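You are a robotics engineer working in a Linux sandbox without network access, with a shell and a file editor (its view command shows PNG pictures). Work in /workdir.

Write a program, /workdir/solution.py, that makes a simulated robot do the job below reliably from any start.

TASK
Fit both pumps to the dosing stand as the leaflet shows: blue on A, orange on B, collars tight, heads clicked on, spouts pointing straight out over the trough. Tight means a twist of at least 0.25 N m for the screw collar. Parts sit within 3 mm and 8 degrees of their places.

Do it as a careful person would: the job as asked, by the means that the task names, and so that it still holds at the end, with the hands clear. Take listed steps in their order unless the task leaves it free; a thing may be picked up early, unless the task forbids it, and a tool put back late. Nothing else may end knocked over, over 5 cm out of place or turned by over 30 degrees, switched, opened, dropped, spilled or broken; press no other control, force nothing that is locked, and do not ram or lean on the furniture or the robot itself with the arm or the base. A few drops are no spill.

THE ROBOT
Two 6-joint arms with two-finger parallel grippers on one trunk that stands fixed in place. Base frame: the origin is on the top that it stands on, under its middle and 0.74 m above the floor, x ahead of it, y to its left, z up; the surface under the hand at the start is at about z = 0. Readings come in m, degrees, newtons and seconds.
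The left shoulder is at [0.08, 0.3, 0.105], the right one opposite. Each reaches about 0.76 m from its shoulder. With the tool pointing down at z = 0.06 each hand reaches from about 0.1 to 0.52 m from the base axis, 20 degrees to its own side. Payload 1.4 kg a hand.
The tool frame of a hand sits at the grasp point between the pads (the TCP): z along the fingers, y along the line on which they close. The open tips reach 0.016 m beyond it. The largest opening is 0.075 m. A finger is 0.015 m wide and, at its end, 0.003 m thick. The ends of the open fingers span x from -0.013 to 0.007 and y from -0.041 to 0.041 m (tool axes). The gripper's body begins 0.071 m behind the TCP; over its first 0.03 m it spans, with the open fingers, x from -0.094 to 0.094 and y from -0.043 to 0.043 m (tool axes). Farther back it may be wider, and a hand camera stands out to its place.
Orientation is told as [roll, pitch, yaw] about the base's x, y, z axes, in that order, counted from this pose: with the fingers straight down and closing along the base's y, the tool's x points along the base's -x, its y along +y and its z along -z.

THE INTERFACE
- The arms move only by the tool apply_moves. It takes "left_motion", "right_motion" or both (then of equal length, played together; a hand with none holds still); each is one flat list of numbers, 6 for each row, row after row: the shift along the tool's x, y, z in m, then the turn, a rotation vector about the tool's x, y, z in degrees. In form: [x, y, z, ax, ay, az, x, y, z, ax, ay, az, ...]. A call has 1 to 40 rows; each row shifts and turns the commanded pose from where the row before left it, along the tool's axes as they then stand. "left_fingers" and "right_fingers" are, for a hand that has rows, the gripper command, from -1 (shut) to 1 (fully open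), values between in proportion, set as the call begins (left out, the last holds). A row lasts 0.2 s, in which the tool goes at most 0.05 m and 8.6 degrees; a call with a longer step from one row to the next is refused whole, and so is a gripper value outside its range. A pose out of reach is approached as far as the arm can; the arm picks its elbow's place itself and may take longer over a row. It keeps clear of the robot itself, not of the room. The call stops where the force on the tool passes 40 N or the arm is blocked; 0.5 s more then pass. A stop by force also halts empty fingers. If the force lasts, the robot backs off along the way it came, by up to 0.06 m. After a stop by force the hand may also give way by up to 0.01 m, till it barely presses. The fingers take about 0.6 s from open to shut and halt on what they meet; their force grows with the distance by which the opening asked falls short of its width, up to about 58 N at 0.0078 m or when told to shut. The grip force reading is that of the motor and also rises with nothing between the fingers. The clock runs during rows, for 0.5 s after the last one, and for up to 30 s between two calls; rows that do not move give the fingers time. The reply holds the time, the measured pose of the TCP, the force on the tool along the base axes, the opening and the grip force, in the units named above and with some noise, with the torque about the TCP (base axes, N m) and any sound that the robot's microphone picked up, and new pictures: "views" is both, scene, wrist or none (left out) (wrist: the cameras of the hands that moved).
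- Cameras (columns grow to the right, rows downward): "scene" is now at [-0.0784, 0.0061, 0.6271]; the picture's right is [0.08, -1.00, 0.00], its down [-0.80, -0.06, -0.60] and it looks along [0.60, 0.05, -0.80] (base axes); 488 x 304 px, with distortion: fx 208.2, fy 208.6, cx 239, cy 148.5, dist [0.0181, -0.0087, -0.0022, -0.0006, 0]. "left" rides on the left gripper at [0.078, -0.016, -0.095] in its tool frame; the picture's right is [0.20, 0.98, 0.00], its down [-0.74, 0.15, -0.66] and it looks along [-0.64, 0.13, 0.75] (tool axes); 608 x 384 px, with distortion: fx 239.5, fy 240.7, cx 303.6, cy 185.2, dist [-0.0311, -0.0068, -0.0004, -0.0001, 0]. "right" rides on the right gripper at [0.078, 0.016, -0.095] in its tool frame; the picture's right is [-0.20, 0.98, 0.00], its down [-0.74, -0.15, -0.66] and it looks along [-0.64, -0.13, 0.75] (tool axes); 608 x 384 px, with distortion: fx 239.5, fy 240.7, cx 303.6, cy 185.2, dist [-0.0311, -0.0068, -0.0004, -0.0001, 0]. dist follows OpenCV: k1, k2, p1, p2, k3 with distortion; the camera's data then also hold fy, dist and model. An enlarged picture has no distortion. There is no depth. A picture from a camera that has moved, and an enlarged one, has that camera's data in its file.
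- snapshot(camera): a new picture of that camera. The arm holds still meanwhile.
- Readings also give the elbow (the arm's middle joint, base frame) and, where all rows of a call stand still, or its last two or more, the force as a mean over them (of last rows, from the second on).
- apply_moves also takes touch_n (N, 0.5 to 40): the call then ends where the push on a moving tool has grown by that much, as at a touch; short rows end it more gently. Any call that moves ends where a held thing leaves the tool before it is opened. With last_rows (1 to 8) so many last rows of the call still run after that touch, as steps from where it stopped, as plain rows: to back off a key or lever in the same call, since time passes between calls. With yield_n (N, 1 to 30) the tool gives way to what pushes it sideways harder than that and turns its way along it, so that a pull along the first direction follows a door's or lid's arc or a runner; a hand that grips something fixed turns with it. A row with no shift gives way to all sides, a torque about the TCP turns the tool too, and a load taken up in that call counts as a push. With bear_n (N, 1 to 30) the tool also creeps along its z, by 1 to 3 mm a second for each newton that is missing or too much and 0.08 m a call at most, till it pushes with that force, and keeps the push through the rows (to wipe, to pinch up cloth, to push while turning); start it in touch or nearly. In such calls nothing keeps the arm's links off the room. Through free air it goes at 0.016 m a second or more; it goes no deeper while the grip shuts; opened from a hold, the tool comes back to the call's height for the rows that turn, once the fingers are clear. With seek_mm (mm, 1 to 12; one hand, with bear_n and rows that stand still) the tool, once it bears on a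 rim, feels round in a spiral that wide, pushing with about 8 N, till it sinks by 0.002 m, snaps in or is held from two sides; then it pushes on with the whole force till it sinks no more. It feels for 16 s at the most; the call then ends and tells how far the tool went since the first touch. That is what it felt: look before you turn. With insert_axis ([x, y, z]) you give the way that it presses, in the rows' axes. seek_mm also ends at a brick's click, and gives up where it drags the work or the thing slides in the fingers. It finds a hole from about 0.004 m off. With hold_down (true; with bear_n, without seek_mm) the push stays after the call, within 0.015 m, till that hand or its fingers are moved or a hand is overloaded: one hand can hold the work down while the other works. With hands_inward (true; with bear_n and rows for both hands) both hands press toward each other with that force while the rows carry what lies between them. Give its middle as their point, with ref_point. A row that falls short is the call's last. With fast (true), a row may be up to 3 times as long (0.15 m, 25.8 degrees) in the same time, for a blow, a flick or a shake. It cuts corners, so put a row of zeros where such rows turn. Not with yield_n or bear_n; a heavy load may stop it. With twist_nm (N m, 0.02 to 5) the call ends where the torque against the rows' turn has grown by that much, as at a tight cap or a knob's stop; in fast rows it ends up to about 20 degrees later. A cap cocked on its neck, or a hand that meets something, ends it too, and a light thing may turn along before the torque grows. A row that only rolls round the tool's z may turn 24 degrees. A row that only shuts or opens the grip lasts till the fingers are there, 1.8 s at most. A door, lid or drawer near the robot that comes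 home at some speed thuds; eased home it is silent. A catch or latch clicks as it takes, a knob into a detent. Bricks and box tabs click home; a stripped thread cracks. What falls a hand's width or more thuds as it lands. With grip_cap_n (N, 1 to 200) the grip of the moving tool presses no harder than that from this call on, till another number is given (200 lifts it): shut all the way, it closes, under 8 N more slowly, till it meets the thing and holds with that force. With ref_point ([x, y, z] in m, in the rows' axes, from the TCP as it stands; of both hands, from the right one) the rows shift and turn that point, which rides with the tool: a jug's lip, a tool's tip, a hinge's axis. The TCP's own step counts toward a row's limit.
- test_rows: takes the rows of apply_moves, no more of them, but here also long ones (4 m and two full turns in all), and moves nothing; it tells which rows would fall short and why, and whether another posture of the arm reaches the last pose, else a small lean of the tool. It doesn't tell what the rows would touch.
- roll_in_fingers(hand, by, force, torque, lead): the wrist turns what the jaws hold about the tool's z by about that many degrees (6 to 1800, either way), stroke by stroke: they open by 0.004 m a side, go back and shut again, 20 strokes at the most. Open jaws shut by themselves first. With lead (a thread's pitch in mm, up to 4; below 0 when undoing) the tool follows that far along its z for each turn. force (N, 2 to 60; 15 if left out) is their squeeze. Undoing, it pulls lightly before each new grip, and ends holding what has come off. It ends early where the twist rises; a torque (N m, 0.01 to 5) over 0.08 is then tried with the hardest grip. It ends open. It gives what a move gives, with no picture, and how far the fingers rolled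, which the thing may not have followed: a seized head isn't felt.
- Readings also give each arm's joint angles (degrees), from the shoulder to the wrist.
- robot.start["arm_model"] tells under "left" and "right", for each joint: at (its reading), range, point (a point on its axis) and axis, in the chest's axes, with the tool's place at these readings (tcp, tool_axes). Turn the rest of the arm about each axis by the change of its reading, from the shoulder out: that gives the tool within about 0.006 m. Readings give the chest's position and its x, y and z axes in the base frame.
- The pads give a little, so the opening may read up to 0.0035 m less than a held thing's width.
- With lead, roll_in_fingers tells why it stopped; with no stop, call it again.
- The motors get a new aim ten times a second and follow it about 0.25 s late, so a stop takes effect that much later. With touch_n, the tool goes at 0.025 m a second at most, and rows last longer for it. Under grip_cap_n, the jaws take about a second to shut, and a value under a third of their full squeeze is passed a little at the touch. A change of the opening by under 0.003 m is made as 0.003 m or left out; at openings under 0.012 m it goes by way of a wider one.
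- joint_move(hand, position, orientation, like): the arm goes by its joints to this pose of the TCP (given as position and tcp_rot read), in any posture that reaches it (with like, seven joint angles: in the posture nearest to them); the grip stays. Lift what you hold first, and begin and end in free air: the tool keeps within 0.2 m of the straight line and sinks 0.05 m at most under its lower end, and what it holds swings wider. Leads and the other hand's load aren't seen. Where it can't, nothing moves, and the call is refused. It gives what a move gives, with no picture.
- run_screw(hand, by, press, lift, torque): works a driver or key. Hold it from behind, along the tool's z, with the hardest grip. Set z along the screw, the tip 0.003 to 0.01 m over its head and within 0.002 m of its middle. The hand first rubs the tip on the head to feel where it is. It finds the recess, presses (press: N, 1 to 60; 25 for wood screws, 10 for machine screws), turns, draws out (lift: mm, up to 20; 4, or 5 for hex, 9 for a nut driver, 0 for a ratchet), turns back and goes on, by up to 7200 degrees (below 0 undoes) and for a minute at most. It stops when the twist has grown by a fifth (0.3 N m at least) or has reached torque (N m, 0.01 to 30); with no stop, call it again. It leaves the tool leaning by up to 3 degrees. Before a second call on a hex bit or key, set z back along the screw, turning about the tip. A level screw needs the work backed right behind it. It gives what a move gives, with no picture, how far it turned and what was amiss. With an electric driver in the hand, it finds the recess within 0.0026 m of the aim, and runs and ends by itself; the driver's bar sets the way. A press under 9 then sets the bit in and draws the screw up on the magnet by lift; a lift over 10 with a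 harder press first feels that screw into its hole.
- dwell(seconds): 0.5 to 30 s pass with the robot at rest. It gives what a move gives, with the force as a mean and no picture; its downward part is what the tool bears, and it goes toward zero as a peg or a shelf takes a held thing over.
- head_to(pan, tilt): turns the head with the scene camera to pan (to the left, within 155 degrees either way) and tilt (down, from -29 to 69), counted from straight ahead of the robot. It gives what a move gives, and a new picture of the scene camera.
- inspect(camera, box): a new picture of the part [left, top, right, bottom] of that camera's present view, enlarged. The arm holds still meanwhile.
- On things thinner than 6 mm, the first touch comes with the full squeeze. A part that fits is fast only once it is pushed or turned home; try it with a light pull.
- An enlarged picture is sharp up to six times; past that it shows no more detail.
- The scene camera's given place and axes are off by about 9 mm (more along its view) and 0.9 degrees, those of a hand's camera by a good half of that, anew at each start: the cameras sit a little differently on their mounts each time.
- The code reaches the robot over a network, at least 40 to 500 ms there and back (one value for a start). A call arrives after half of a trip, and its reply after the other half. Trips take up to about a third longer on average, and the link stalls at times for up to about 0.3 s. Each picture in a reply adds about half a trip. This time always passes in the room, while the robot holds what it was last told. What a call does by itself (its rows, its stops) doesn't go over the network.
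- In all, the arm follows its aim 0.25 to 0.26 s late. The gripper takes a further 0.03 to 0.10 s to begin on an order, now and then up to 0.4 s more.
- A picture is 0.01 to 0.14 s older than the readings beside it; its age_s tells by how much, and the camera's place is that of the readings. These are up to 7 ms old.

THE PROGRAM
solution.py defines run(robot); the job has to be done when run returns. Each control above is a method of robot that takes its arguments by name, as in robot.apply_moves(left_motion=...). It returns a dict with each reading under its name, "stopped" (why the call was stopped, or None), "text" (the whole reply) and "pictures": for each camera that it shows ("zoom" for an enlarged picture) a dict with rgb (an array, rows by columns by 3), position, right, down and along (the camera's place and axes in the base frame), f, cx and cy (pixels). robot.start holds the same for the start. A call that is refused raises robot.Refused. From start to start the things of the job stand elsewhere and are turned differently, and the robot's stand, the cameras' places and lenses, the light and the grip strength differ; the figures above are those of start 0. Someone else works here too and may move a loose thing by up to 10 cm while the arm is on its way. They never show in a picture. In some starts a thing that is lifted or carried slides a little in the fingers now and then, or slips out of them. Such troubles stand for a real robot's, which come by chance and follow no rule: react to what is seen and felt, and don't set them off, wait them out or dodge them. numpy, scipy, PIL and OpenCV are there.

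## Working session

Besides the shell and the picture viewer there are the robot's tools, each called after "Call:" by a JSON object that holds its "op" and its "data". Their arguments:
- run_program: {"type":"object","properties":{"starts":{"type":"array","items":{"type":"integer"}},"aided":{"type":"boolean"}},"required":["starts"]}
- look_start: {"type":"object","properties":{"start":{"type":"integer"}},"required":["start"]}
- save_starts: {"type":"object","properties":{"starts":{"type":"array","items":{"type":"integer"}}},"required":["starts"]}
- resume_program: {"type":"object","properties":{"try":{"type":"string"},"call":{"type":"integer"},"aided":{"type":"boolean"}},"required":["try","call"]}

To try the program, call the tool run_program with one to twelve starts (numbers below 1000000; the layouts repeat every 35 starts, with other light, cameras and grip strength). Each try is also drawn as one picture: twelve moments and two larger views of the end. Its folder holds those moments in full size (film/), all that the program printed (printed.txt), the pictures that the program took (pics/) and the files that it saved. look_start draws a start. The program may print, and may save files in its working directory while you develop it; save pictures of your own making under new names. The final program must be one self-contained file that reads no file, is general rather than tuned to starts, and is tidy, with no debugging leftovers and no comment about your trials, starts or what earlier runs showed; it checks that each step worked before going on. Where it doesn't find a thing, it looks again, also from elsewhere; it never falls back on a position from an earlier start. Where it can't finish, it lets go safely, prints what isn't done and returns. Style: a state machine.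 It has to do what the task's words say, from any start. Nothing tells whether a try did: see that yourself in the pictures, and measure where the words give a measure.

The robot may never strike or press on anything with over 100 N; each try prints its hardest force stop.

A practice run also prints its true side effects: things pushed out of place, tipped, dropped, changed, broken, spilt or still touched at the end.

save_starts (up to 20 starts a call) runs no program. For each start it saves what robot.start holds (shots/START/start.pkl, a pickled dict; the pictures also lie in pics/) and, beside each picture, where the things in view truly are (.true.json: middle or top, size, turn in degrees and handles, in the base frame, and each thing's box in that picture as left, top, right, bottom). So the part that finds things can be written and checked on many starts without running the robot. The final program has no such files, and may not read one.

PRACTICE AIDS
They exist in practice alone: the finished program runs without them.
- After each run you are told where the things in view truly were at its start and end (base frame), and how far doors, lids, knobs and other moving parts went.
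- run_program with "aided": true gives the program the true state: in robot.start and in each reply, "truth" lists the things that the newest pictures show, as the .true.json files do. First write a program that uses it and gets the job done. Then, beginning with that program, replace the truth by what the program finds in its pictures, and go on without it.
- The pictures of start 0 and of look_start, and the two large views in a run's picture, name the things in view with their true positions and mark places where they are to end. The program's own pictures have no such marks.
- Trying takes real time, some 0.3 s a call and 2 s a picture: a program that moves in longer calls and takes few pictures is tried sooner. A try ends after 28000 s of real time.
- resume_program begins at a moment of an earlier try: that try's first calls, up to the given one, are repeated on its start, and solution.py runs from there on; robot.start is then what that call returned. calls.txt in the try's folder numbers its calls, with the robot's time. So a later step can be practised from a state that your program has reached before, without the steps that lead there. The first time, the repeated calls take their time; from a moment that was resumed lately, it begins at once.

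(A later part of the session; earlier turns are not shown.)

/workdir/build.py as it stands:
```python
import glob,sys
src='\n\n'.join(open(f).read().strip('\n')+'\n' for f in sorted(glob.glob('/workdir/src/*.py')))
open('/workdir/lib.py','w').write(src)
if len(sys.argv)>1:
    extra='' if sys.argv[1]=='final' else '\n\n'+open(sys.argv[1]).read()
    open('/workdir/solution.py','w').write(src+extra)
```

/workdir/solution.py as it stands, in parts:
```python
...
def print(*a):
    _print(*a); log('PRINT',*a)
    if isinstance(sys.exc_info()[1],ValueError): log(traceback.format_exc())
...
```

Call:
{"op": "run_program", "data": {"starts": [100,65,135,131,61,96,166], "aided": true}}

```text
start 100: the program ran to its end; ended at 236 s after 146 calls; force stops 0; side effects: none; picture: runs/032_start100/film.png
truly, at the start (base frame, m): dosing stand middle [0.277, 0.084, 0.057], turned 153.0 degrees; blue pump barrel middle [0.416, 0.267, 0.09], turned -160.0 degrees; blue stroke ring middle [0.279, -0.253, 0.014], turned -21.0 degrees; orange pump barrel middle [0.35, -0.162, 0.022], turned 91.0 degrees; orange stroke ring middle [0.346, 0.285, 0.022], turned -127.0 degrees; screw collar middle [0.29, 0.28, 0.018], turned -90.0 degrees; blue pump head middle [0.358, 0.439, 0.017], turned -144.0 degrees; screw collar middle [0.287, -0.095, 0.018], turned -168.0 degrees; orange pump head middle [0.423, -0.256, 0.014], turned 139.0 degrees; first pump parts board middle [0.34, 0.325, 0.055], turned -90.0 degrees; second pump parts board middle [0.34, -0.165, 0.055], turned -90.0 degrees; pump leaflet middle [0.606, 0.063, 0.133], turned -83.0 degrees
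truly, at the end (base frame, m): dosing stand middle [0.277, 0.084, 0.057], turned 153.0 degrees; blue pump barrel middle [0.314, 0.031, 0.095], turned 151.0 degrees; blue stroke ring middle [0.279, -0.253, 0.014], turned -21.0 degrees; orange pump barrel middle [0.208, 0.086, 0.095], turned 146.0 degrees; orange stroke ring middle [0.346, 0.285, 0.022], turned -127.0 degrees; screw collar middle [0.314, 0.031, 0.12], turned -148.0 degrees; blue pump head middle [0.358, 0.439, 0.017], turned -144.0 degrees; screw collar middle [0.287, -0.095, 0.018], turned -168.0 degrees; orange pump head middle [0.423, -0.256, 0.014], turned 139.0 degrees; second pump parts board middle [0.34, -0.165, 0.055], turned -90.0 degrees; pump leaflet middle [0.606, 0.063, 0.133], turned -83.0 degrees; first pump parts board middle [0.34, 0.325, 0.055], turned -90.0 degrees

start 65: the program ran to its end; ended at 227 s after 135 calls; force stops 0; side effects: none; picture: runs/032_start65/film.png
truly, at the start (base frame, m): dosing stand middle [0.277, 0.084, 0.057], turned 153.0 degrees; blue pump barrel middle [0.416, 0.267, 0.09], turned -160.0 degrees; blue stroke ring middle [0.279, -0.253, 0.014], turned -21.0 degrees; orange pump barrel middle [0.35, -0.162, 0.022], turned 91.0 degrees; orange stroke ring middle [0.346, 0.285, 0.022], turned -127.0 degrees; screw collar middle [0.29, 0.28, 0.018], turned -90.0 degrees; blue pump head middle [0.358, 0.439, 0.017], turned -144.0 degrees; screw collar middle [0.287, -0.095, 0.018], turned -168.0 degrees; orange pump head middle [0.423, -0.256, 0.014], turned 139.0 degrees; first pump parts board middle [0.34, 0.325, 0.055], turned -90.0 degrees; second pump parts board middle [0.34, -0.165, 0.055], turned -90.0 degrees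; pump leaflet middle [0.606, 0.063, 0.133], turned -83.0 degrees
truly, at the end (base frame, m): dosing stand middle [0.277, 0.084, 0.057], turned 153.0 degrees; blue pump barrel middle [0.313, 0.032, 0.095], turned 151.0 degrees; blue stroke ring middle [0.279, -0.253, 0.014], turned -21.0 degrees; orange pump barrel middle [0.206, 0.086, 0.095], turned 147.0 degrees; orange stroke ring middle [0.346, 0.285, 0.022], turned -127.0 degrees; screw collar middle [0.314, 0.031, 0.12], turned -140.0 degrees; blue pump head middle [0.358, 0.439, 0.017], turned -144.0 degrees; screw collar middle [0.287, -0.095, 0.018], turned -168.0 degrees; orange pump head middle [0.423, -0.256, 0.014], turned 139.0 degrees; second pump parts board middle [0.34, -0.165, 0.055], turned -90.0 degrees; pump leaflet middle [0.606, 0.063, 0.133], turned -83.0 degrees; first pump parts board middle [0.34, 0.325, 0.055], turned -90.0 degrees

start 135: the program ran to its end; ended at 225 s after 145 calls; force stops 0; side effects: none; picture: runs/032_start135/film.png
truly, at the start (base frame, m): dosing stand middle [0.277, 0.084, 0.057], turned 153.0 degrees; blue pump barrel middle [0.416, 0.267, 0.09], turned -160.0 degrees; blue stroke ring middle [0.279, -0.253, 0.014], turned -21.0 degrees; orange pump barrel middle [0.35, -0.162, 0.022], turned 91.0 degrees; orange stroke ring middle [0.346, 0.285, 0.022], turned -127.0 degrees; screw collar middle [0.29, 0.28, 0.018], turned -90.0 degrees; blue pump head middle [0.358, 0.439, 0.017], turned -144.0 degrees; screw collar middle [0.287, -0.095, 0.018], turned -168.0 degrees; orange pump head middle [0.423, -0.256, 0.014], turned 139.0 degrees; first pump parts board middle [0.34, 0.325, 0.055], turned -90.0 degrees; second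 pump parts board middle [0.34, -0.165, 0.055], turned -90.0 degrees; pump leaflet middle [0.606, 0.063, 0.133], turned -83.0 degrees
truly, at the end (base frame, m): dosing stand middle [0.277, 0.084, 0.057], turned 153.0 degrees; blue pump barrel middle [0.314, 0.032, 0.095], turned 147.0 degrees; blue stroke ring middle [0.279, -0.253, 0.014], turned -21.0 degrees; orange pump barrel middle [0.206, 0.086, 0.095], turned 153.0 degrees; orange stroke ring middle [0.346, 0.285, 0.022], turned -127.0 degrees; screw collar middle [0.314, 0.031, 0.12], turned -141.0 degrees; blue pump head middle [0.358, 0.439, 0.017], turned -144.0 degrees; screw collar middle [0.287, -0.095, 0.018], turned -168.0 degrees; orange pump head middle [0.423, -0.256, 0.014], turned 139.0 degrees; second pump parts board middle [0.34, -0.165, 0.055], turned -90.0 degrees; pump leaflet middle [0.606, 0.063, 0.133], turned -83.0 degrees; first pump parts board middle [0.34, 0.325, 0.055], turned -90.0 degrees

start 131: the program ran to its end; ended at 257 s after 164 calls; force stops 0; side effects: none; picture: runs/032_start131/film.png
truly, at the start (base frame, m): dosing stand middle [0.33, 0.08, 0.057], turned -90.0 degrees; blue pump barrel middle [0.401, 0.263, 0.022], turned 139.0 degrees; blue stroke ring middle [0.351, -0.127, 0.014], turned -171.0 degrees; orange pump barrel middle [0.498, -0.127, 0.014], turned -11.0 degrees; orange stroke ring middle [0.416, 0.321, 0.022], turned 46.0 degrees; screw collar middle [0.293, 0.256, 0.018], turned 125.0 degrees; blue pump head middle [0.358, 0.446, 0.017], turned 171.0 degrees; screw collar middle [0.273, -0.101, 0.018], turned 103.0 degrees; orange pump head middle [0.387, -0.2, 0.022], turned 111.0 degrees; first pump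 parts board middle [0.332, 0.329, 0.055], turned -92.0 degrees; second pump parts board middle [0.34, -0.165, 0.055], turned -90.0 degrees; pump leaflet middle [0.598, 0.131, 0.133], turned -87.0 degrees
truly, at the end (base frame, m): dosing stand middle [0.33, 0.08, 0.057], turned -90.0 degrees; blue pump barrel middle [0.36, 0.136, 0.095], turned 47.0 degrees; blue stroke ring middle [0.351, -0.127, 0.014], turned -171.0 degrees; orange pump barrel middle [0.36, 0.016, 0.095], turned -18.0 degrees; orange stroke ring middle [0.338, 0.357, 0.022], turned -16.0 degrees; screw collar middle [0.36, 0.136, 0.12], turned 109.0 degrees; blue pump head middle [0.358, 0.446, 0.017], turned 171.0 degrees; screw collar middle [0.273, -0.101, 0.018], turned 103.0 degrees; orange pump head middle [0.387, -0.2, 0.022], turned 111.0 degrees; first pump parts board middle [0.332, 0.329, 0.055], turned -92.0 degrees; pump leaflet middle [0.598, 0.131, 0.133], turned -87.0 degrees; second pump parts board middle [0.34, -0.165, 0.055], turned -90.0 degrees

start 61: the program ran to its end; ended at 307 s after 181 calls; force stops 0; side effects: none; picture: runs/032_start61/film.png
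truly, at the start (base frame, m): dosing stand middle [0.33, 0.08, 0.057], turned -90.0 degrees; blue pump barrel middle [0.401, 0.263, 0.022], turned 139.0 degrees; blue stroke ring middle [0.351, -0.127, 0.014], turned -171.0 degrees; orange pump barrel middle [0.498, -0.127, 0.014], turned -11.0 degrees; orange stroke ring middle [0.416, 0.321, 0.022], turned 46.0 degrees; screw collar middle [0.293, 0.256, 0.018], turned 125.0 degrees; blue pump head middle [0.358, 0.446, 0.017], turned 171.0 degrees; screw collar middle [0.273, -0.101, 0.018], turned 103.0 degrees; orange pump head middle [0.387, -0.2, 0.022], turned 111.0 degrees; first pump parts board middle [0.332, 0.329, 0.055], turned -92.0 degrees; second pump parts board middle [0.34, -0.165, 0.055], turned -90.0 degrees; pump leaflet middle [0.598, 0.131, 0.133], turned -87.0 degrees
truly, at the end (base frame, m): dosing stand middle [0.33, 0.08, 0.057], turned -90.0 degrees; blue pump barrel middle [0.36, 0.136, 0.095], turned 49.0 degrees; blue stroke ring middle [0.351, -0.127, 0.014], turned -171.0 degrees; orange pump barrel middle [0.361, 0.016, 0.095], turned -19.0 degrees; orange stroke ring middle [0.294, 0.361, 0.022], turned -34.0 degrees; screw collar middle [0.36, 0.136, 0.12], turned 112.0 degrees; blue pump head middle [0.358, 0.446, 0.017], turned 171.0 degrees; screw collar middle [0.273, -0.101, 0.018], turned 103.0 degrees; orange pump head middle [0.387, -0.2, 0.022], turned 111.0 degrees; first pump parts board middle [0.332, 0.329, 0.055], turned -92.0 degrees; pump leaflet middle [0.598, 0.131, 0.133], turned -87.0 degrees; second pump parts board middle [0.34, -0.165, 0.055], turned -90.0 degrees

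start 96: the program ran to its end; ended at 266 s after 152 calls; force stops 0; side effects: none; picture: runs/032_start96/film.png
truly, at the start (base frame, m): dosing stand middle [0.33, 0.08, 0.057], turned -90.0 degrees; blue pump barrel middle [0.401, 0.263, 0.022], turned 139.0 degrees; blue stroke ring middle [0.351, -0.127, 0.014], turned -171.0 degrees; orange pump barrel middle [0.498, -0.127, 0.014], turned -11.0 degrees; orange stroke ring middle [0.416, 0.321, 0.022], turned 46.0 degrees; screw collar middle [0.293, 0.256, 0.018], turned 125.0 degrees; blue pump head middle [0.358, 0.446, 0.017], turned 171.0 degrees; screw collar middle [0.273, -0.101, 0.018], turned 103.0 degrees; orange pump head middle [0.387, -0.2, 0.022], turned 111.0 degrees; first pump parts board middle [0.332, 0.329, 0.055], turned -92.0 degrees; second pump parts board middle [0.34, -0.165, 0.055], turned -90.0 degrees; pump leaflet middle [0.598, 0.131, 0.133], turned -87.0 degrees
truly, at the end (base frame, m): dosing stand middle [0.33, 0.08, 0.057], turned -90.0 degrees; blue pump barrel middle [0.36, 0.136, 0.095], turned 46.0 degrees; blue stroke ring middle [0.351, -0.127, 0.014], turned -171.0 degrees; orange pump barrel middle [0.361, 0.016, 0.095], turned -10.0 degrees; orange stroke ring middle [0.336, 0.356, 0.022], turned -8.0 degrees; screw collar middle [0.36, 0.136, 0.12], turned 110.0 degrees; blue pump head middle [0.358, 0.446, 0.017], turned 171.0 degrees; screw collar middle [0.273, -0.101, 0.018], turned 103.0 degrees; orange pump head middle [0.387, -0.2, 0.022], turned 111.0 degrees; first pump parts board middle [0.332, 0.329, 0.055], turned -92.0 degrees; pump leaflet middle [0.598, 0.131, 0.133], turned -87.0 degrees; second pump parts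 board middle [0.34, -0.165, 0.055], turned -90.0 degrees

start 166: the program ran to its end; ended at 252 s after 157 calls; force stops 0; side effects: none; picture: runs/032_start166/film.png
truly, at the start (base frame, m): dosing stand middle [0.33, 0.08, 0.057], turned -90.0 degrees; blue pump barrel middle [0.401, 0.263, 0.022], turned 139.0 degrees; blue stroke ring middle [0.351, -0.127, 0.014], turned -171.0 degrees; orange pump barrel middle [0.498, -0.127, 0.014], turned -11.0 degrees; orange stroke ring middle [0.416, 0.321, 0.022], turned 46.0 degrees; screw collar middle [0.293, 0.256, 0.018], turned 125.0 degrees; blue pump head middle [0.358, 0.446, 0.017], turned 171.0 degrees; screw collar middle [0.273, -0.101, 0.018], turned 103.0 degrees; orange pump head middle [0.387, -0.2, 0.022], turned 111.0 degrees; first pump parts board middle [0.332, 0.329, 0.055], turned -92.0 degrees; second pump parts board middle [0.34, -0.165, 0.055], turned -90.0 degrees; pump leaflet middle [0.598, 0.131, 0.133], turned -87.0 degrees
truly, at the end (base frame, m): dosing stand middle [0.33, 0.08, 0.057], turned -90.0 degrees; blue pump barrel middle [0.36, 0.136, 0.095], turned 47.0 degrees; blue stroke ring middle [0.351, -0.127, 0.014], turned -171.0 degrees; orange pump barrel middle [0.359, 0.016, 0.095], turned -14.0 degrees; orange stroke ring middle [0.328, 0.363, 0.022], turned -30.0 degrees; screw collar middle [0.36, 0.136, 0.12], turned 106.0 degrees; blue pump head middle [0.358, 0.446, 0.017], turned 171.0 degrees; screw collar middle [0.273, -0.101, 0.018], turned 103.0 degrees; orange pump head middle [0.387, -0.2, 0.022], turned 111.0 degrees; first pump parts board middle [0.332, 0.329, 0.055], turned -92.0 degrees; pump leaflet middle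 [0.598, 0.131, 0.133], turned -87.0 degrees; second pump parts board middle [0.34, -0.165, 0.055], turned -90.0 degrees
```

```bash
cd /workdir && python3 build.py final && cp solution.py final_v3.py && wc -l solution.py && grep -n -i -E "truth|open\(|pickle|/workdir" solution.py | head; python3 -c "import solution; print('ok', solution.run)"; diff final_v2.py final_v3.py | head -150
```

```text
2363 solution.py
ok <function run at 0x7f0fd2432980>
844a845
>         sharp = np.where(edges.paint[outer] == WHITE, np.abs(sharp), sharp)    # In shade, white may be the darker.
1285a1287
>         self.leniency = 0.0
1450c1452
<                 if score > (0.58 if paint == BLACK else 0.66):
---
>                 if score + self.leniency > (0.58 if paint == BLACK else 0.66):
1677a1680,1690
>     def freeing(self, part):
>         """For a part that is hemmed in, what to move and how: if possible, a loose part in its way is taken up."""
>         hindrances = []
>         for other in self.scene.loose_parts():
>             with other.supposed(shift(z=-1.0)):
>                 if other is not part and self.picks(part):
>                     hindrances.append(other)
>         takings = ((other, self.aside(other, self.picks(other), [])[1]) for other in hindrances)
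>         shovings = ((other, self.shove(other)) for other in [part] + hindrances)
>         return next(((other, plan) for other, plan in itertools.chain(takings, shovings) if plan), (part, None))
> 
1679c1692
<         """For a part that is hemmed in, the best plan that pushes it into the open with the shut fingertips."""
---
>         """The best plan that pushes a part into the open with the shut fingertips."""
1888c1901
<         """Looks for the part from ever new places, and now and then whether it has fallen onto its pump."""
---
>         """Looks for the part from ever new places, ever less choosy, and now and then whether it is on its pump."""
1890a1904
>         self.scene.leniency = min(self.scene.leniency + 0.015, 0.14)
1908a1923
>         self.scene.leniency = 0.0
1918,1919c1933,1934
<         _, self.part, plan = min(options, key=lambda option: option[0])
<         self.plan = plan or self.planner.shove(self.part)
---
>         _, part, plan = min(options, key=lambda option: option[0])
>         self.part, self.plan = (part, plan) if plan else self.planner.freeing(part)
1978c1993
<         if not self.plan.grips.for_fitting or costs.min() > 4 + self.plan.cost:
---
>         if part not in step.choices or not self.plan.grips.for_fitting or costs.min() > 4 + self.plan.cost:
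1988c2003
<         self.lay_down(self.planner.seatings(self.part, self.step))
---
>         self.lay_down(self.planner.seatings(self.part, self.step) if self.part in self.step.choices else [])
2175c2190
<                 self.lay_down([])
---
>                 self.lay_down([], looking=False)
2241c2256
<     def lay_down(self, seatings):
---
>     def lay_down(self, seatings, looking=True):
2249c2264
<         if seatings:
---
>         if looking:
```

Call:
{"op": "run_program", "data": {"starts": [236,240,218,229,210,212,214,216,221,223,225,227]}}

```text
start 236: the program ran to its end; ended at 928 s after 556 calls; force stops 0; side effects: none; picture: runs/033_start236/film.png
truly, at the start (base frame, m): dosing stand middle [0.33, 0.08, 0.057], turned -90.0 degrees; blue pump barrel middle [0.401, 0.263, 0.022], turned 139.0 degrees; blue stroke ring middle [0.351, -0.127, 0.014], turned -171.0 degrees; orange pump barrel middle [0.498, -0.127, 0.014], turned -11.0 degrees; orange stroke ring middle [0.416, 0.321, 0.022], turned 46.0 degrees; screw collar middle [0.293, 0.256, 0.018], turned 125.0 degrees; blue pump head middle [0.358, 0.446, 0.017], turned 171.0 degrees; screw collar middle [0.273, -0.101, 0.018], turned 103.0 degrees; orange pump head middle [0.387, -0.2, 0.022], turned 111.0 degrees; first pump parts board middle [0.332, 0.329, 0.055], turned -92.0 degrees; second pump parts board middle [0.34, -0.165, 0.055], turned -90.0 degrees; pump leaflet middle [0.598, 0.131, 0.133], turned -87.0 degrees
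truly, at the end (base frame, m): dosing stand middle [0.33, 0.08, 0.057], turned -90.0 degrees; blue pump barrel middle [0.359, 0.136, 0.094], turned 50.0 degrees; blue stroke ring middle [0.359, 0.136, 0.127], turned 167.0 degrees; orange pump barrel middle [0.36, 0.016, 0.094], turned -10.0 degrees; orange stroke ring middle [0.359, 0.016, 0.134], turned -56.0 degrees; screw collar middle [0.36, 0.136, 0.111], turned 92.0 degrees; blue pump head middle [0.332, 0.136, 0.178], turned -90.0 degrees; screw collar middle [0.36, 0.016, 0.111], turned 91.0 degrees; orange pump head middle [0.333, 0.016, 0.177], turned -90.0 degrees; first pump parts board middle [0.332, 0.329, 0.055], turned -92.0 degrees
Both pumps are fitted.

start 240: the program ran to its end; ended at 876 s after 500 calls; force stops 0; side effects: none; picture: runs/033_start240/film.png
truly, at the start (base frame, m): dosing stand middle [0.277, 0.084, 0.057], turned 153.0 degrees; blue pump barrel middle [0.416, 0.267, 0.09], turned -160.0 degrees; blue stroke ring middle [0.279, -0.253, 0.014], turned -21.0 degrees; orange pump barrel middle [0.35, -0.162, 0.022], turned 91.0 degrees; orange stroke ring middle [0.346, 0.285, 0.022], turned -127.0 degrees; screw collar middle [0.29, 0.28, 0.018], turned -90.0 degrees; blue pump head middle [0.358, 0.439, 0.017], turned -144.0 degrees; screw collar middle [0.287, -0.095, 0.018], turned -168.0 degrees; orange pump head middle [0.423, -0.256, 0.014], turned 139.0 degrees; first pump parts board middle [0.34, 0.325, 0.055], turned -90.0 degrees; second pump parts board middle [0.34, -0.165, 0.055], turned -90.0 degrees; pump leaflet middle [0.606, 0.063, 0.133], turned -83.0 degrees
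truly, at the end (base frame, m): dosing stand middle [0.277, 0.083, 0.057], turned 153.0 degrees; blue pump barrel middle [0.313, 0.032, 0.094], turned 149.0 degrees; blue stroke ring middle [0.313, 0.031, 0.127], turned -76.0 degrees; orange pump barrel middle [0.207, 0.086, 0.094], turned 152.0 degrees; orange stroke ring middle [0.207, 0.086, 0.134], turned -171.0 degrees; screw collar middle [0.313, 0.031, 0.111], turned -164.0 degrees; blue pump head middle [0.326, 0.056, 0.178], turned 153.0 degrees; screw collar middle [0.207, 0.086, 0.111], turned -146.0 degrees; orange pump head middle [0.219, 0.11, 0.177], turned 153.0 degrees; first pump parts board middle [0.34, 0.325, 0.055], turned -90.0 degrees
Both pumps are fitted.

start 218: the program ran to its end; ended at 1063 s after 622 calls; force stops 0; side effects: none; picture: runs/033_start218/film.png
truly, at the start (base frame, m): dosing stand middle [0.355, -0.027, 0.057], turned -88.0 degrees; blue pump barrel middle [0.278, 0.247, 0.022], turned 142.0 degrees; blue stroke ring middle [0.395, -0.191, 0.014], turned 102.0 degrees; orange pump barrel middle [0.346, -0.282, 0.022], turned -71.0 degrees; orange stroke ring middle [0.276, 0.318, 0.022], turned -21.0 degrees; screw collar middle [0.254, 0.155, 0.018], turned -64.0 degrees; blue pump head middle [0.392, 0.267, 0.022], turned 47.0 degrees; screw collar middle [0.258, -0.239, 0.018], turned -121.0 degrees; orange pump head middle [0.44, -0.342, 0.022], turned 141.0 degrees; second pump parts board middle [0.34, -0.265, 0.055], turned -90.0 degrees; first pump parts board middle [0.34, 0.225, 0.055], turned -90.0 degrees; pump leaflet middle [0.56, 0.054, 0.133], turned -91.0 degrees
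truly, at the end (base frame, m): dosing stand middle [0.355, -0.027, 0.057], turned -88.0 degrees; blue pump barrel middle [0.384, 0.029, 0.094], turned 39.0 degrees; blue stroke ring middle [0.384, 0.028, 0.127], turned -85.0 degrees; orange pump barrel middle [0.387, -0.091, 0.094], turned 51.0 degrees; orange stroke ring middle [0.387, -0.091, 0.134], turned -99.0 degrees; screw collar middle [0.384, 0.03, 0.111], turned -74.0 degrees; blue pump head middle [0.356, 0.028, 0.177], turned -88.0 degrees; screw collar middle [0.387, -0.09, 0.111], turned -87.0 degrees; orange pump head middle [0.36, -0.091, 0.177], turned -89.0 degrees; second pump parts board middle [0.339, -0.266, 0.055], turned -90.0 degrees; first pump parts board middle [0.34, 0.225, 0.055], turned -90.0 degrees
Both pumps are fitted.

start 229: the program ran to its end; ended at 1112 s after 560 calls; force stops 0; side effects: none; picture: runs/033_start229/film.png
truly, at the start (base frame, m): dosing stand middle [0.275, 0.023, 0.057], turned 150.0 degrees; blue pump barrel middle [0.375, 0.255, 0.022], turned 128.0 degrees; blue stroke ring middle [0.257, -0.139, 0.014], turned 131.0 degrees; orange pump barrel middle [0.451, -0.153, 0.019], turned 49.0 degrees; orange stroke ring middle [0.322, 0.392, 0.013], turned -171.0 degrees; screw collar middle [0.292, 0.224, 0.018], turned -87.0 degrees; blue pump head middle [0.274, 0.286, 0.022], turned -98.0 degrees; screw collar middle [0.25, -0.313, 0.015], turned -99.0 degrees; orange pump head middle [0.423, -0.307, 0.022], turned -76.0 degrees; first pump parts board middle [0.34, 0.272, 0.055], turned -87.0 degrees; second pump parts board middle [0.345, -0.211, 0.055], turned -89.0 degrees; pump leaflet middle [0.574, 0.039, 0.133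], turned -89.0 degrees
truly, at the end (base frame, m): dosing stand middle [0.275, 0.024, 0.057], turned 150.0 degrees; blue pump barrel middle [0.308, -0.031, 0.094], turned 23.0 degrees; blue stroke ring middle [0.309, -0.03, 0.127], turned 113.0 degrees; orange pump barrel middle [0.204, 0.03, 0.094], turned 93.0 degrees; orange stroke ring middle [0.205, 0.029, 0.134], turned -39.0 degrees; screw collar middle [0.309, -0.03, 0.111], turned -140.0 degrees; blue pump head middle [0.322, -0.007, 0.177], turned 150.0 degrees; screw collar middle [0.205, 0.029, 0.111], turned 24.0 degrees; orange pump head middle [0.218, 0.053, 0.177], turned 150.0 degrees; first pump parts board middle [0.34, 0.272, 0.055], turned -87.0 degrees
Both pumps are fitted.

start 210: the program ran to its end; ended at 903 s after 552 calls; force stops 0; side effects: none; picture: runs/033_start210/film.png
truly, at the start (base frame, m): dosing stand middle [0.237, -0.02, 0.057], turned 2.0 degrees; blue pump barrel middle [0.485, 0.128, 0.014], turned -41.0 degrees; blue stroke ring middle [0.278, -0.339, 0.014], turned 139.0 degrees; orange pump barrel middle [0.409, -0.241, 0.022], turned 143.0 degrees; orange stroke ring middle [0.355, 0.351, 0.013], turned 5.0 degrees; screw collar middle [0.336, 0.135, 0.018], turned -13.0 degrees; blue pump head middle [0.223, 0.206, 0.017], turned -137.0 degrees; screw collar middle [0.26, -0.163, 0.016], turned 165.0 degrees; orange pump head middle [0.373, -0.311, 0.022], turned -89.0 degrees; second pump parts board middle [0.34, -0.265, 0.055], turned -90.0 degrees; first pump parts board middle [0.34, 0.225, 0.055], turned -90.0 degrees; pump leaflet middle [0.6, -0.085, 0.133], turned -86.0 degrees
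truly, at the end (base frame, m): dosing stand middle [0.237, -0.02, 0.057], turned 2.0 degrees; blue pump barrel middle [0.181, 0.008, 0.094], turned -128.0 degrees; blue stroke ring middle [0.18, 0.008, 0.127], turned -107.0 degrees; orange pump barrel middle [0.3, 0.012, 0.094], turned 137.0 degrees; orange stroke ring middle [0.3, 0.013, 0.134], turned -88.0 degrees; screw collar middle [0.3, 0.013, 0.111], turned -81.0 degrees; blue pump head middle [0.182, -0.019, 0.177], turned 2.0 degrees; screw collar middle [0.18, 0.008, 0.111], turned 140.0 degrees; orange pump head middle [0.301, -0.015, 0.177], turned 2.0 degrees; second pump parts board middle [0.34, -0.265, 0.055], turned -90.0 degrees; first pump parts board middle [0.34, 0.225, 0.055], turned -90.0 degrees
Both pumps are fitted.

start 212: the program ran to its end; ended at 902 s after 532 calls; force stops 0; side effects: none; picture: runs/033_start212/film.png
truly, at the start (base frame, m): dosing stand middle [0.23, 0.006, 0.057], turned -166.0 degrees; blue pump barrel middle [0.33, 0.261, 0.022], turned -121.0 degrees; blue stroke ring middle [0.23, -0.18, 0.011], turned -115.0 degrees; orange pump barrel middle [0.291, -0.3, 0.022], turned -15.0 degrees; orange stroke ring middle [0.353, 0.188, 0.022], turned 171.0 degrees; screw collar middle [0.267, 0.158, 0.018], turned -102.0 degrees; blue pump head middle [0.433, 0.293, 0.022], turned 72.0 degrees; screw collar middle [0.345, -0.161, 0.016], turned 97.0 degrees; orange pump head middle [0.425, -0.299, 0.022], turned 40.0 degrees; second pump parts board middle [0.336, -0.267, 0.055], turned -89.0 degrees; first pump parts board middle [0.34, 0.225, 0.055], turned -90.0 degrees; pump leaflet middle [0.606, 0.012, 0.133], turned -90.0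 degrees
truly, at the end (base frame, m): dosing stand middle [0.23, 0.006, 0.057], turned -166.0 degrees; blue pump barrel middle [0.293, -0.01, 0.094], turned -50.0 degrees; blue stroke ring middle [0.292, -0.011, 0.127], turned 138.0 degrees; orange pump barrel middle [0.175, -0.038, 0.094], turned 54.0 degrees; orange stroke ring middle [0.175, -0.038, 0.134], turned 116.0 degrees; screw collar middle [0.292, -0.01, 0.111], turned -133.0 degrees; blue pump head middle [0.286, 0.016, 0.177], turned -166.0 degrees; screw collar middle [0.175, -0.039, 0.111], turned 149.0 degrees; orange pump head middle [0.169, -0.012, 0.177], turned -166.0 degrees; second pump parts board middle [0.337, -0.267, 0.055], turned -89.0 degrees; first pump parts board middle [0.34, 0.225, 0.055], turned -90.0 degrees
Setback with the barrel of the orange pump: not found where expected: orange barrel
Both pumps are fitted.

start 214: the program ran to its end; ended at 1014 s after 614 calls; force stops 0; side effects: none; picture: runs/033_start214/film.png
truly, at the start (base frame, m): dosing stand middle [0.306, -0.005, 0.057], turned -157.0 degrees; blue pump barrel middle [0.414, 0.145, 0.024], turned 141.0 degrees; blue stroke ring middle [0.448, -0.331, 0.014], turned -92.0 degrees; orange pump barrel middle [0.352, -0.178, 0.022], turned 95.0 degrees; orange stroke ring middle [0.468, 0.26, 0.013], turned -90.0 degrees; screw collar middle [0.23, 0.171, 0.016], turned -77.0 degrees; blue pump head middle [0.29, 0.317, 0.022], turned 113.0 degrees; screw collar middle [0.235, -0.227, 0.017], turned 38.0 degrees; orange pump head middle [0.379, -0.295, 0.022], turned -152.0 degrees; second pump parts board middle [0.345, -0.26, 0.055], turned -81.0 degrees; first pump parts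 board middle [0.34, 0.225, 0.055], turned -90.0 degrees; pump leaflet middle [0.602, -0.014, 0.133], turned -90.0 degrees
truly, at the end (base frame, m): dosing stand middle [0.306, -0.005, 0.057], turned -157.0 degrees; blue pump barrel middle [0.369, -0.012, 0.094], turned 59.0 degrees; blue stroke ring middle [0.369, -0.012, 0.127], turned -12.0 degrees; orange pump barrel middle [0.258, -0.057, 0.094], turned 65.0 degrees; orange stroke ring middle [0.258, -0.057, 0.134], turned 172.0 degrees; screw collar middle [0.369, -0.011, 0.111], turned -142.0 degrees; blue pump head middle [0.359, 0.013, 0.178], turned -157.0 degrees; screw collar middle [0.258, -0.057, 0.111], turned 106.0 degrees; orange pump head middle [0.248, -0.032, 0.177], turned -158.0 degrees; second pump parts board middle [0.345, -0.26, 0.055], turned -81.0 degrees; first pump parts board middle [0.34, 0.225, 0.055], turned -90.0 degrees
Setback with the ring of the orange pump: neither hand can take it
Setback with the head of the blue pump: not found where expected: blue head
Both pumps are fitted.

start 216: the program ran to its end; ended at 855 s after 545 calls; force stops 0; side effects: none; picture: runs/033_start216/film.png
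truly, at the start (base frame, m): dosing stand middle [0.202, -0.019, 0.057], turned -12.0 degrees; blue pump barrel middle [0.282, 0.23, 0.022], turned -47.0 degrees; blue stroke ring middle [0.383, -0.229, 0.014], turned -118.0 degrees; orange pump barrel middle [0.292, -0.234, 0.022], turned -1.0 degrees; orange stroke ring middle [0.276, 0.311, 0.022], turned -19.0 degrees; screw collar middle [0.224, 0.143, 0.018], turned -24.0 degrees; blue pump head middle [0.365, 0.253, 0.022], turned -94.0 degrees; screw collar middle [0.189, -0.198, 0.018], turned -171.0 degrees; orange pump head middle [0.267, -0.346, 0.022], turned 62.0 degrees; second pump parts board middle [0.286, -0.263, 0.055], turned -87.0 degrees; first pump parts board middle [0.29, 0.225, 0.055], turned -90.0 degrees; pump leaflet middle [0.517, -0.045, 0.133], turned -91.0 degrees
truly, at the end (base frame, m): dosing stand middle [0.202, -0.019, 0.057], turned -12.0 degrees; blue pump barrel middle [0.154, 0.021, 0.094], turned 27.0 degrees; blue stroke ring middle [0.153, 0.022, 0.127], turned -102.0 degrees; orange pump barrel middle [0.271, -0.003, 0.094], turned 131.0 degrees; orange stroke ring middle [0.271, -0.003, 0.134], turned -101.0 degrees; screw collar middle [0.153, 0.022, 0.111], turned -98.0 degrees; blue pump head middle [0.148, -0.005, 0.177], turned -12.0 degrees; screw collar middle [0.271, -0.003, 0.111], turned 142.0 degrees; orange pump head middle [0.266, -0.029, 0.178], turned -12.0 degrees; second pump parts board middle [0.286, -0.263, 0.055], turned -87.0 degrees; first pump parts board middle [0.29, 0.225, 0.055], turned -90.0 degrees
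Both pumps are fitted.

start 221: the program ran to its end; ended at 916 s after 567 calls; force stops 0; side effects: none; picture: runs/033_start221/film.png
truly, at the start (base frame, m): dosing stand middle [0.272, -0.026, 0.057], turned 170.0 degrees; blue pump barrel middle [0.261, 0.245, 0.022], turned -154.0 degrees; blue stroke ring middle [0.327, -0.172, 0.014], turned -141.0 degrees; orange pump barrel middle [0.339, -0.294, 0.022], turned -160.0 degrees; orange stroke ring middle [0.269, 0.31, 0.022], turned -88.0 degrees; screw collar middle [0.252, 0.186, 0.018], turned -179.0 degrees; blue pump head middle [0.447, 0.262, 0.022], turned 31.0 degrees; screw collar middle [0.234, -0.369, 0.014], turned 102.0 degrees; orange pump head middle [0.433, -0.301, 0.022], turned 36.0 degrees; second pump parts board middle [0.34, -0.265, 0.055], turned -90.0 degrees; first pump parts board middle [0.339, 0.226, 0.055], turned -89.0 degrees; pump leaflet middle [0.598, -0.087, 0.133], turned -88.0 degrees
truly, at the end (base frame, m): dosing stand middle [0.272, -0.026, 0.057], turned 169.0 degrees; blue pump barrel middle [0.322, -0.065, 0.094], turned 22.0 degrees; blue stroke ring middle [0.322, -0.066, 0.127], turned -156.0 degrees; orange pump barrel middle [0.204, -0.044, 0.094], turned 168.0 degrees; orange stroke ring middle [0.205, -0.044, 0.134], turned -174.0 degrees; screw collar middle [0.204, -0.044, 0.111], turned 105.0 degrees; blue pump head middle [0.328, -0.039, 0.177], turned 169.0 degrees; screw collar middle [0.322, -0.066, 0.111], turned 179.0 degrees; orange pump head middle [0.21, -0.017, 0.177], turned 169.0 degrees; second pump parts board middle [0.34, -0.265, 0.055], turned -90.0 degrees; first pump parts board middle [0.339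, 0.226, 0.055], turned -89.0 degrees
Both pumps are fitted.

start 223: the program ran to its end; ended at 893 s after 585 calls; force stops 0; side effects: none; picture: runs/033_start223/film.png
truly, at the start (base frame, m): dosing stand middle [0.237, -0.076, 0.057], turned 16.0 degrees; blue pump barrel middle [0.252, 0.278, 0.02], turned -55.0 degrees; blue stroke ring middle [0.336, -0.406, 0.011], turned 70.0 degrees; orange pump barrel middle [0.244, -0.371, 0.022], turned 14.0 degrees; orange stroke ring middle [0.248, 0.163, 0.022], turned 36.0 degrees; screw collar middle [0.18, 0.143, 0.017], turned -101.0 degrees; blue pump head middle [0.413, 0.195, 0.016], turned 87.0 degrees; screw collar middle [0.2, -0.31, 0.018], turned 27.0 degrees; orange pump head middle [0.34, -0.319, 0.022], turned 102.0 degrees; second pump parts board middle [0.293, -0.304, 0.055], turned -90.0 degrees; first pump parts board middle [0.286, 0.182, 0.055], turned -89.0 degrees; pump leaflet middle [0.567, -0.115, 0.133], turned -74.0 degrees
truly, at the end (base frame, m): dosing stand middle [0.237, -0.076, 0.057], turned 15.0 degrees; blue pump barrel middle [0.175, -0.061, 0.094], turned 16.0 degrees; blue stroke ring middle [0.174, -0.062, 0.127], turned 85.0 degrees; orange pump barrel middle [0.291, -0.03, 0.094], turned 159.0 degrees; orange stroke ring middle [0.29, -0.029, 0.134], turned 18.0 degrees; screw collar middle [0.291, -0.03, 0.111], turned -162.0 degrees; blue pump head middle [0.182, -0.088, 0.177], turned 16.0 degrees; screw collar middle [0.175, -0.062, 0.111], turned 8.0 degrees; orange pump head middle [0.298, -0.056, 0.178], turned 15.0 degrees; second pump parts board middle [0.293, -0.304, 0.055], turned -90.0 degrees; first pump parts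 board middle [0.286, 0.182, 0.055], turned -89.0 degrees
Setback with the ring of the blue pump: neither hand can take it
Both pumps are fitted.

start 225: the program ran to its end; ended at 889 s after 551 calls; force stops 0; side effects: none; picture: runs/033_start225/film.png
truly, at the start (base frame, m): dosing stand middle [0.278, -0.031, 0.057], turned -162.0 degrees; blue pump barrel middle [0.427, 0.166, 0.022], turned -15.0 degrees; blue stroke ring middle [0.245, -0.362, 0.014], turned -76.0 degrees; orange pump barrel middle [0.419, -0.236, 0.022], turned 0.0 degrees; orange stroke ring middle [0.361, 0.35, 0.013], turned -170.0 degrees; screw collar middle [0.275, 0.141, 0.018], turned 95.0 degrees; blue pump head middle [0.294, 0.281, 0.022], turned -176.0 degrees; screw collar middle [0.231, -0.295, 0.018], turned 122.0 degrees; orange pump head middle [0.386, -0.395, 0.012], turned 36.0 degrees; second pump parts board middle [0.325, -0.27, 0.055], turned -86.0 degrees; first pump parts board middle [0.33, 0.225, 0.055], turned -84.0 degrees; pump leaflet middle [0.618, 0.034, 0.133], turned -97.0 degrees
truly, at the end (base frame, m): dosing stand middle [0.278, -0.031, 0.057], turned -162.0 degrees; blue pump barrel middle [0.34, -0.042, 0.094], turned 17.0 degrees; blue stroke ring middle [0.34, -0.042, 0.127], turned -88.0 degrees; orange pump barrel middle [0.226, -0.08, 0.094], turned 126.0 degrees; orange stroke ring middle [0.226, -0.08, 0.134], turned -172.0 degrees; screw collar middle [0.227, -0.08, 0.111], turned 51.0 degrees; blue pump head middle [0.332, -0.016, 0.177], turned -163.0 degrees; screw collar middle [0.341, -0.043, 0.111], turned -169.0 degrees; orange pump head middle [0.218, -0.054, 0.177], turned -162.0 degrees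; second pump parts board middle [0.325, -0.27, 0.055], turned -86.0 degrees; first pump parts board middle [0.33, 0.225, 0.055], turned -84.0 degrees
Setback with the ring of the orange pump: not found where expected: orange ring
Setback with the ring of the orange pump: neither hand can take it
Both pumps are fitted.

start 227: the program ran to its end; ended at 992 s after 577 calls; force stops 0; side effects: none; picture: runs/033_start227/film.png
truly, at the start (base frame, m): dosing stand middle [0.347, 0.023, 0.057], turned -95.0 degrees; blue pump barrel middle [0.299, 0.214, 0.022], turned 44.0 degrees; blue stroke ring middle [0.235, -0.283, 0.012], turned -166.0 degrees; orange pump barrel middle [0.285, -0.21, 0.022], turned 49.0 degrees; orange stroke ring middle [0.26, 0.383, 0.017], turned 65.0 degrees; screw collar middle [0.304, 0.312, 0.018], turned -153.0 degrees; blue pump head middle [0.434, 0.31, 0.022], turned -179.0 degrees; screw collar middle [0.313, -0.32, 0.016], turned -106.0 degrees; orange pump head middle [0.405, -0.3, 0.022], turned 98.0 degrees; first pump parts board middle [0.34, 0.275, 0.055], turned -90.0 degrees; second pump parts board middle [0.34, -0.215, 0.055], turned -90.0 degrees; pump leaflet middle [0.602, 0.026, 0.133], turned -86.0 degrees
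truly, at the end (base frame, m): dosing stand middle [0.347, 0.023, 0.057], turned -95.0 degrees; blue pump barrel middle [0.382, 0.076, 0.094], turned 46.0 degrees; blue stroke ring middle [0.382, 0.076, 0.127], turned 13.0 degrees; orange pump barrel middle [0.372, -0.043, 0.094], turned 115.0 degrees; orange stroke ring middle [0.372, -0.042, 0.134], turned -62.0 degrees; screw collar middle [0.382, 0.076, 0.111], turned 155.0 degrees; blue pump head middle [0.355, 0.079, 0.178], turned -95.0 degrees; screw collar middle [0.371, -0.043, 0.111], turned -12.0 degrees; orange pump head middle [0.345, -0.04, 0.177], turned -95.0 degrees; first pump parts board middle [0.34, 0.275, 0.055], turned -90.0 degrees
Both pumps are fitted.
```

```bash
cd /workdir
ls runs/033_start214 runs/033_start214/film; cat runs/033_start214/printed.txt; ls runs/033_start214/pics | tail -5; tail -12 runs/033_start214/calls.txt | cut -c1-200
```

```text
runs/033_start214:
calls.txt
film
film.png
pics
printed.txt
solution.py

runs/033_start214/film:
00_0s.png
01_31s.png
02_85s.png
03_123s.png
04_186s.png
05_302s.png
06_428s.png
07_686s.png
08_793s.png
09_843s.png
10_930s.png
11_1014s.png
Setback with the ring of the orange pump: neither hand can take it
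Setback with the head of the blue pump: not found where expected: blue head
Both pumps are fitted.
662_scene.png
663_zoom.json
663_zoom.png
664_zoom.json
664_zoom.png
603 1000.0 s apply_moves
604 1000.1 s inspect
605 1000.5 s inspect
606 1001.8 s apply_moves
607 1003.1 s apply_moves
608 1005.0 s apply_moves
609 1005.1 s inspect
610 1005.6 s inspect
611 1013.3 s apply_moves
612 1013.4 s snapshot
613 1013.7 s inspect
614 1014.1 s inspect
```

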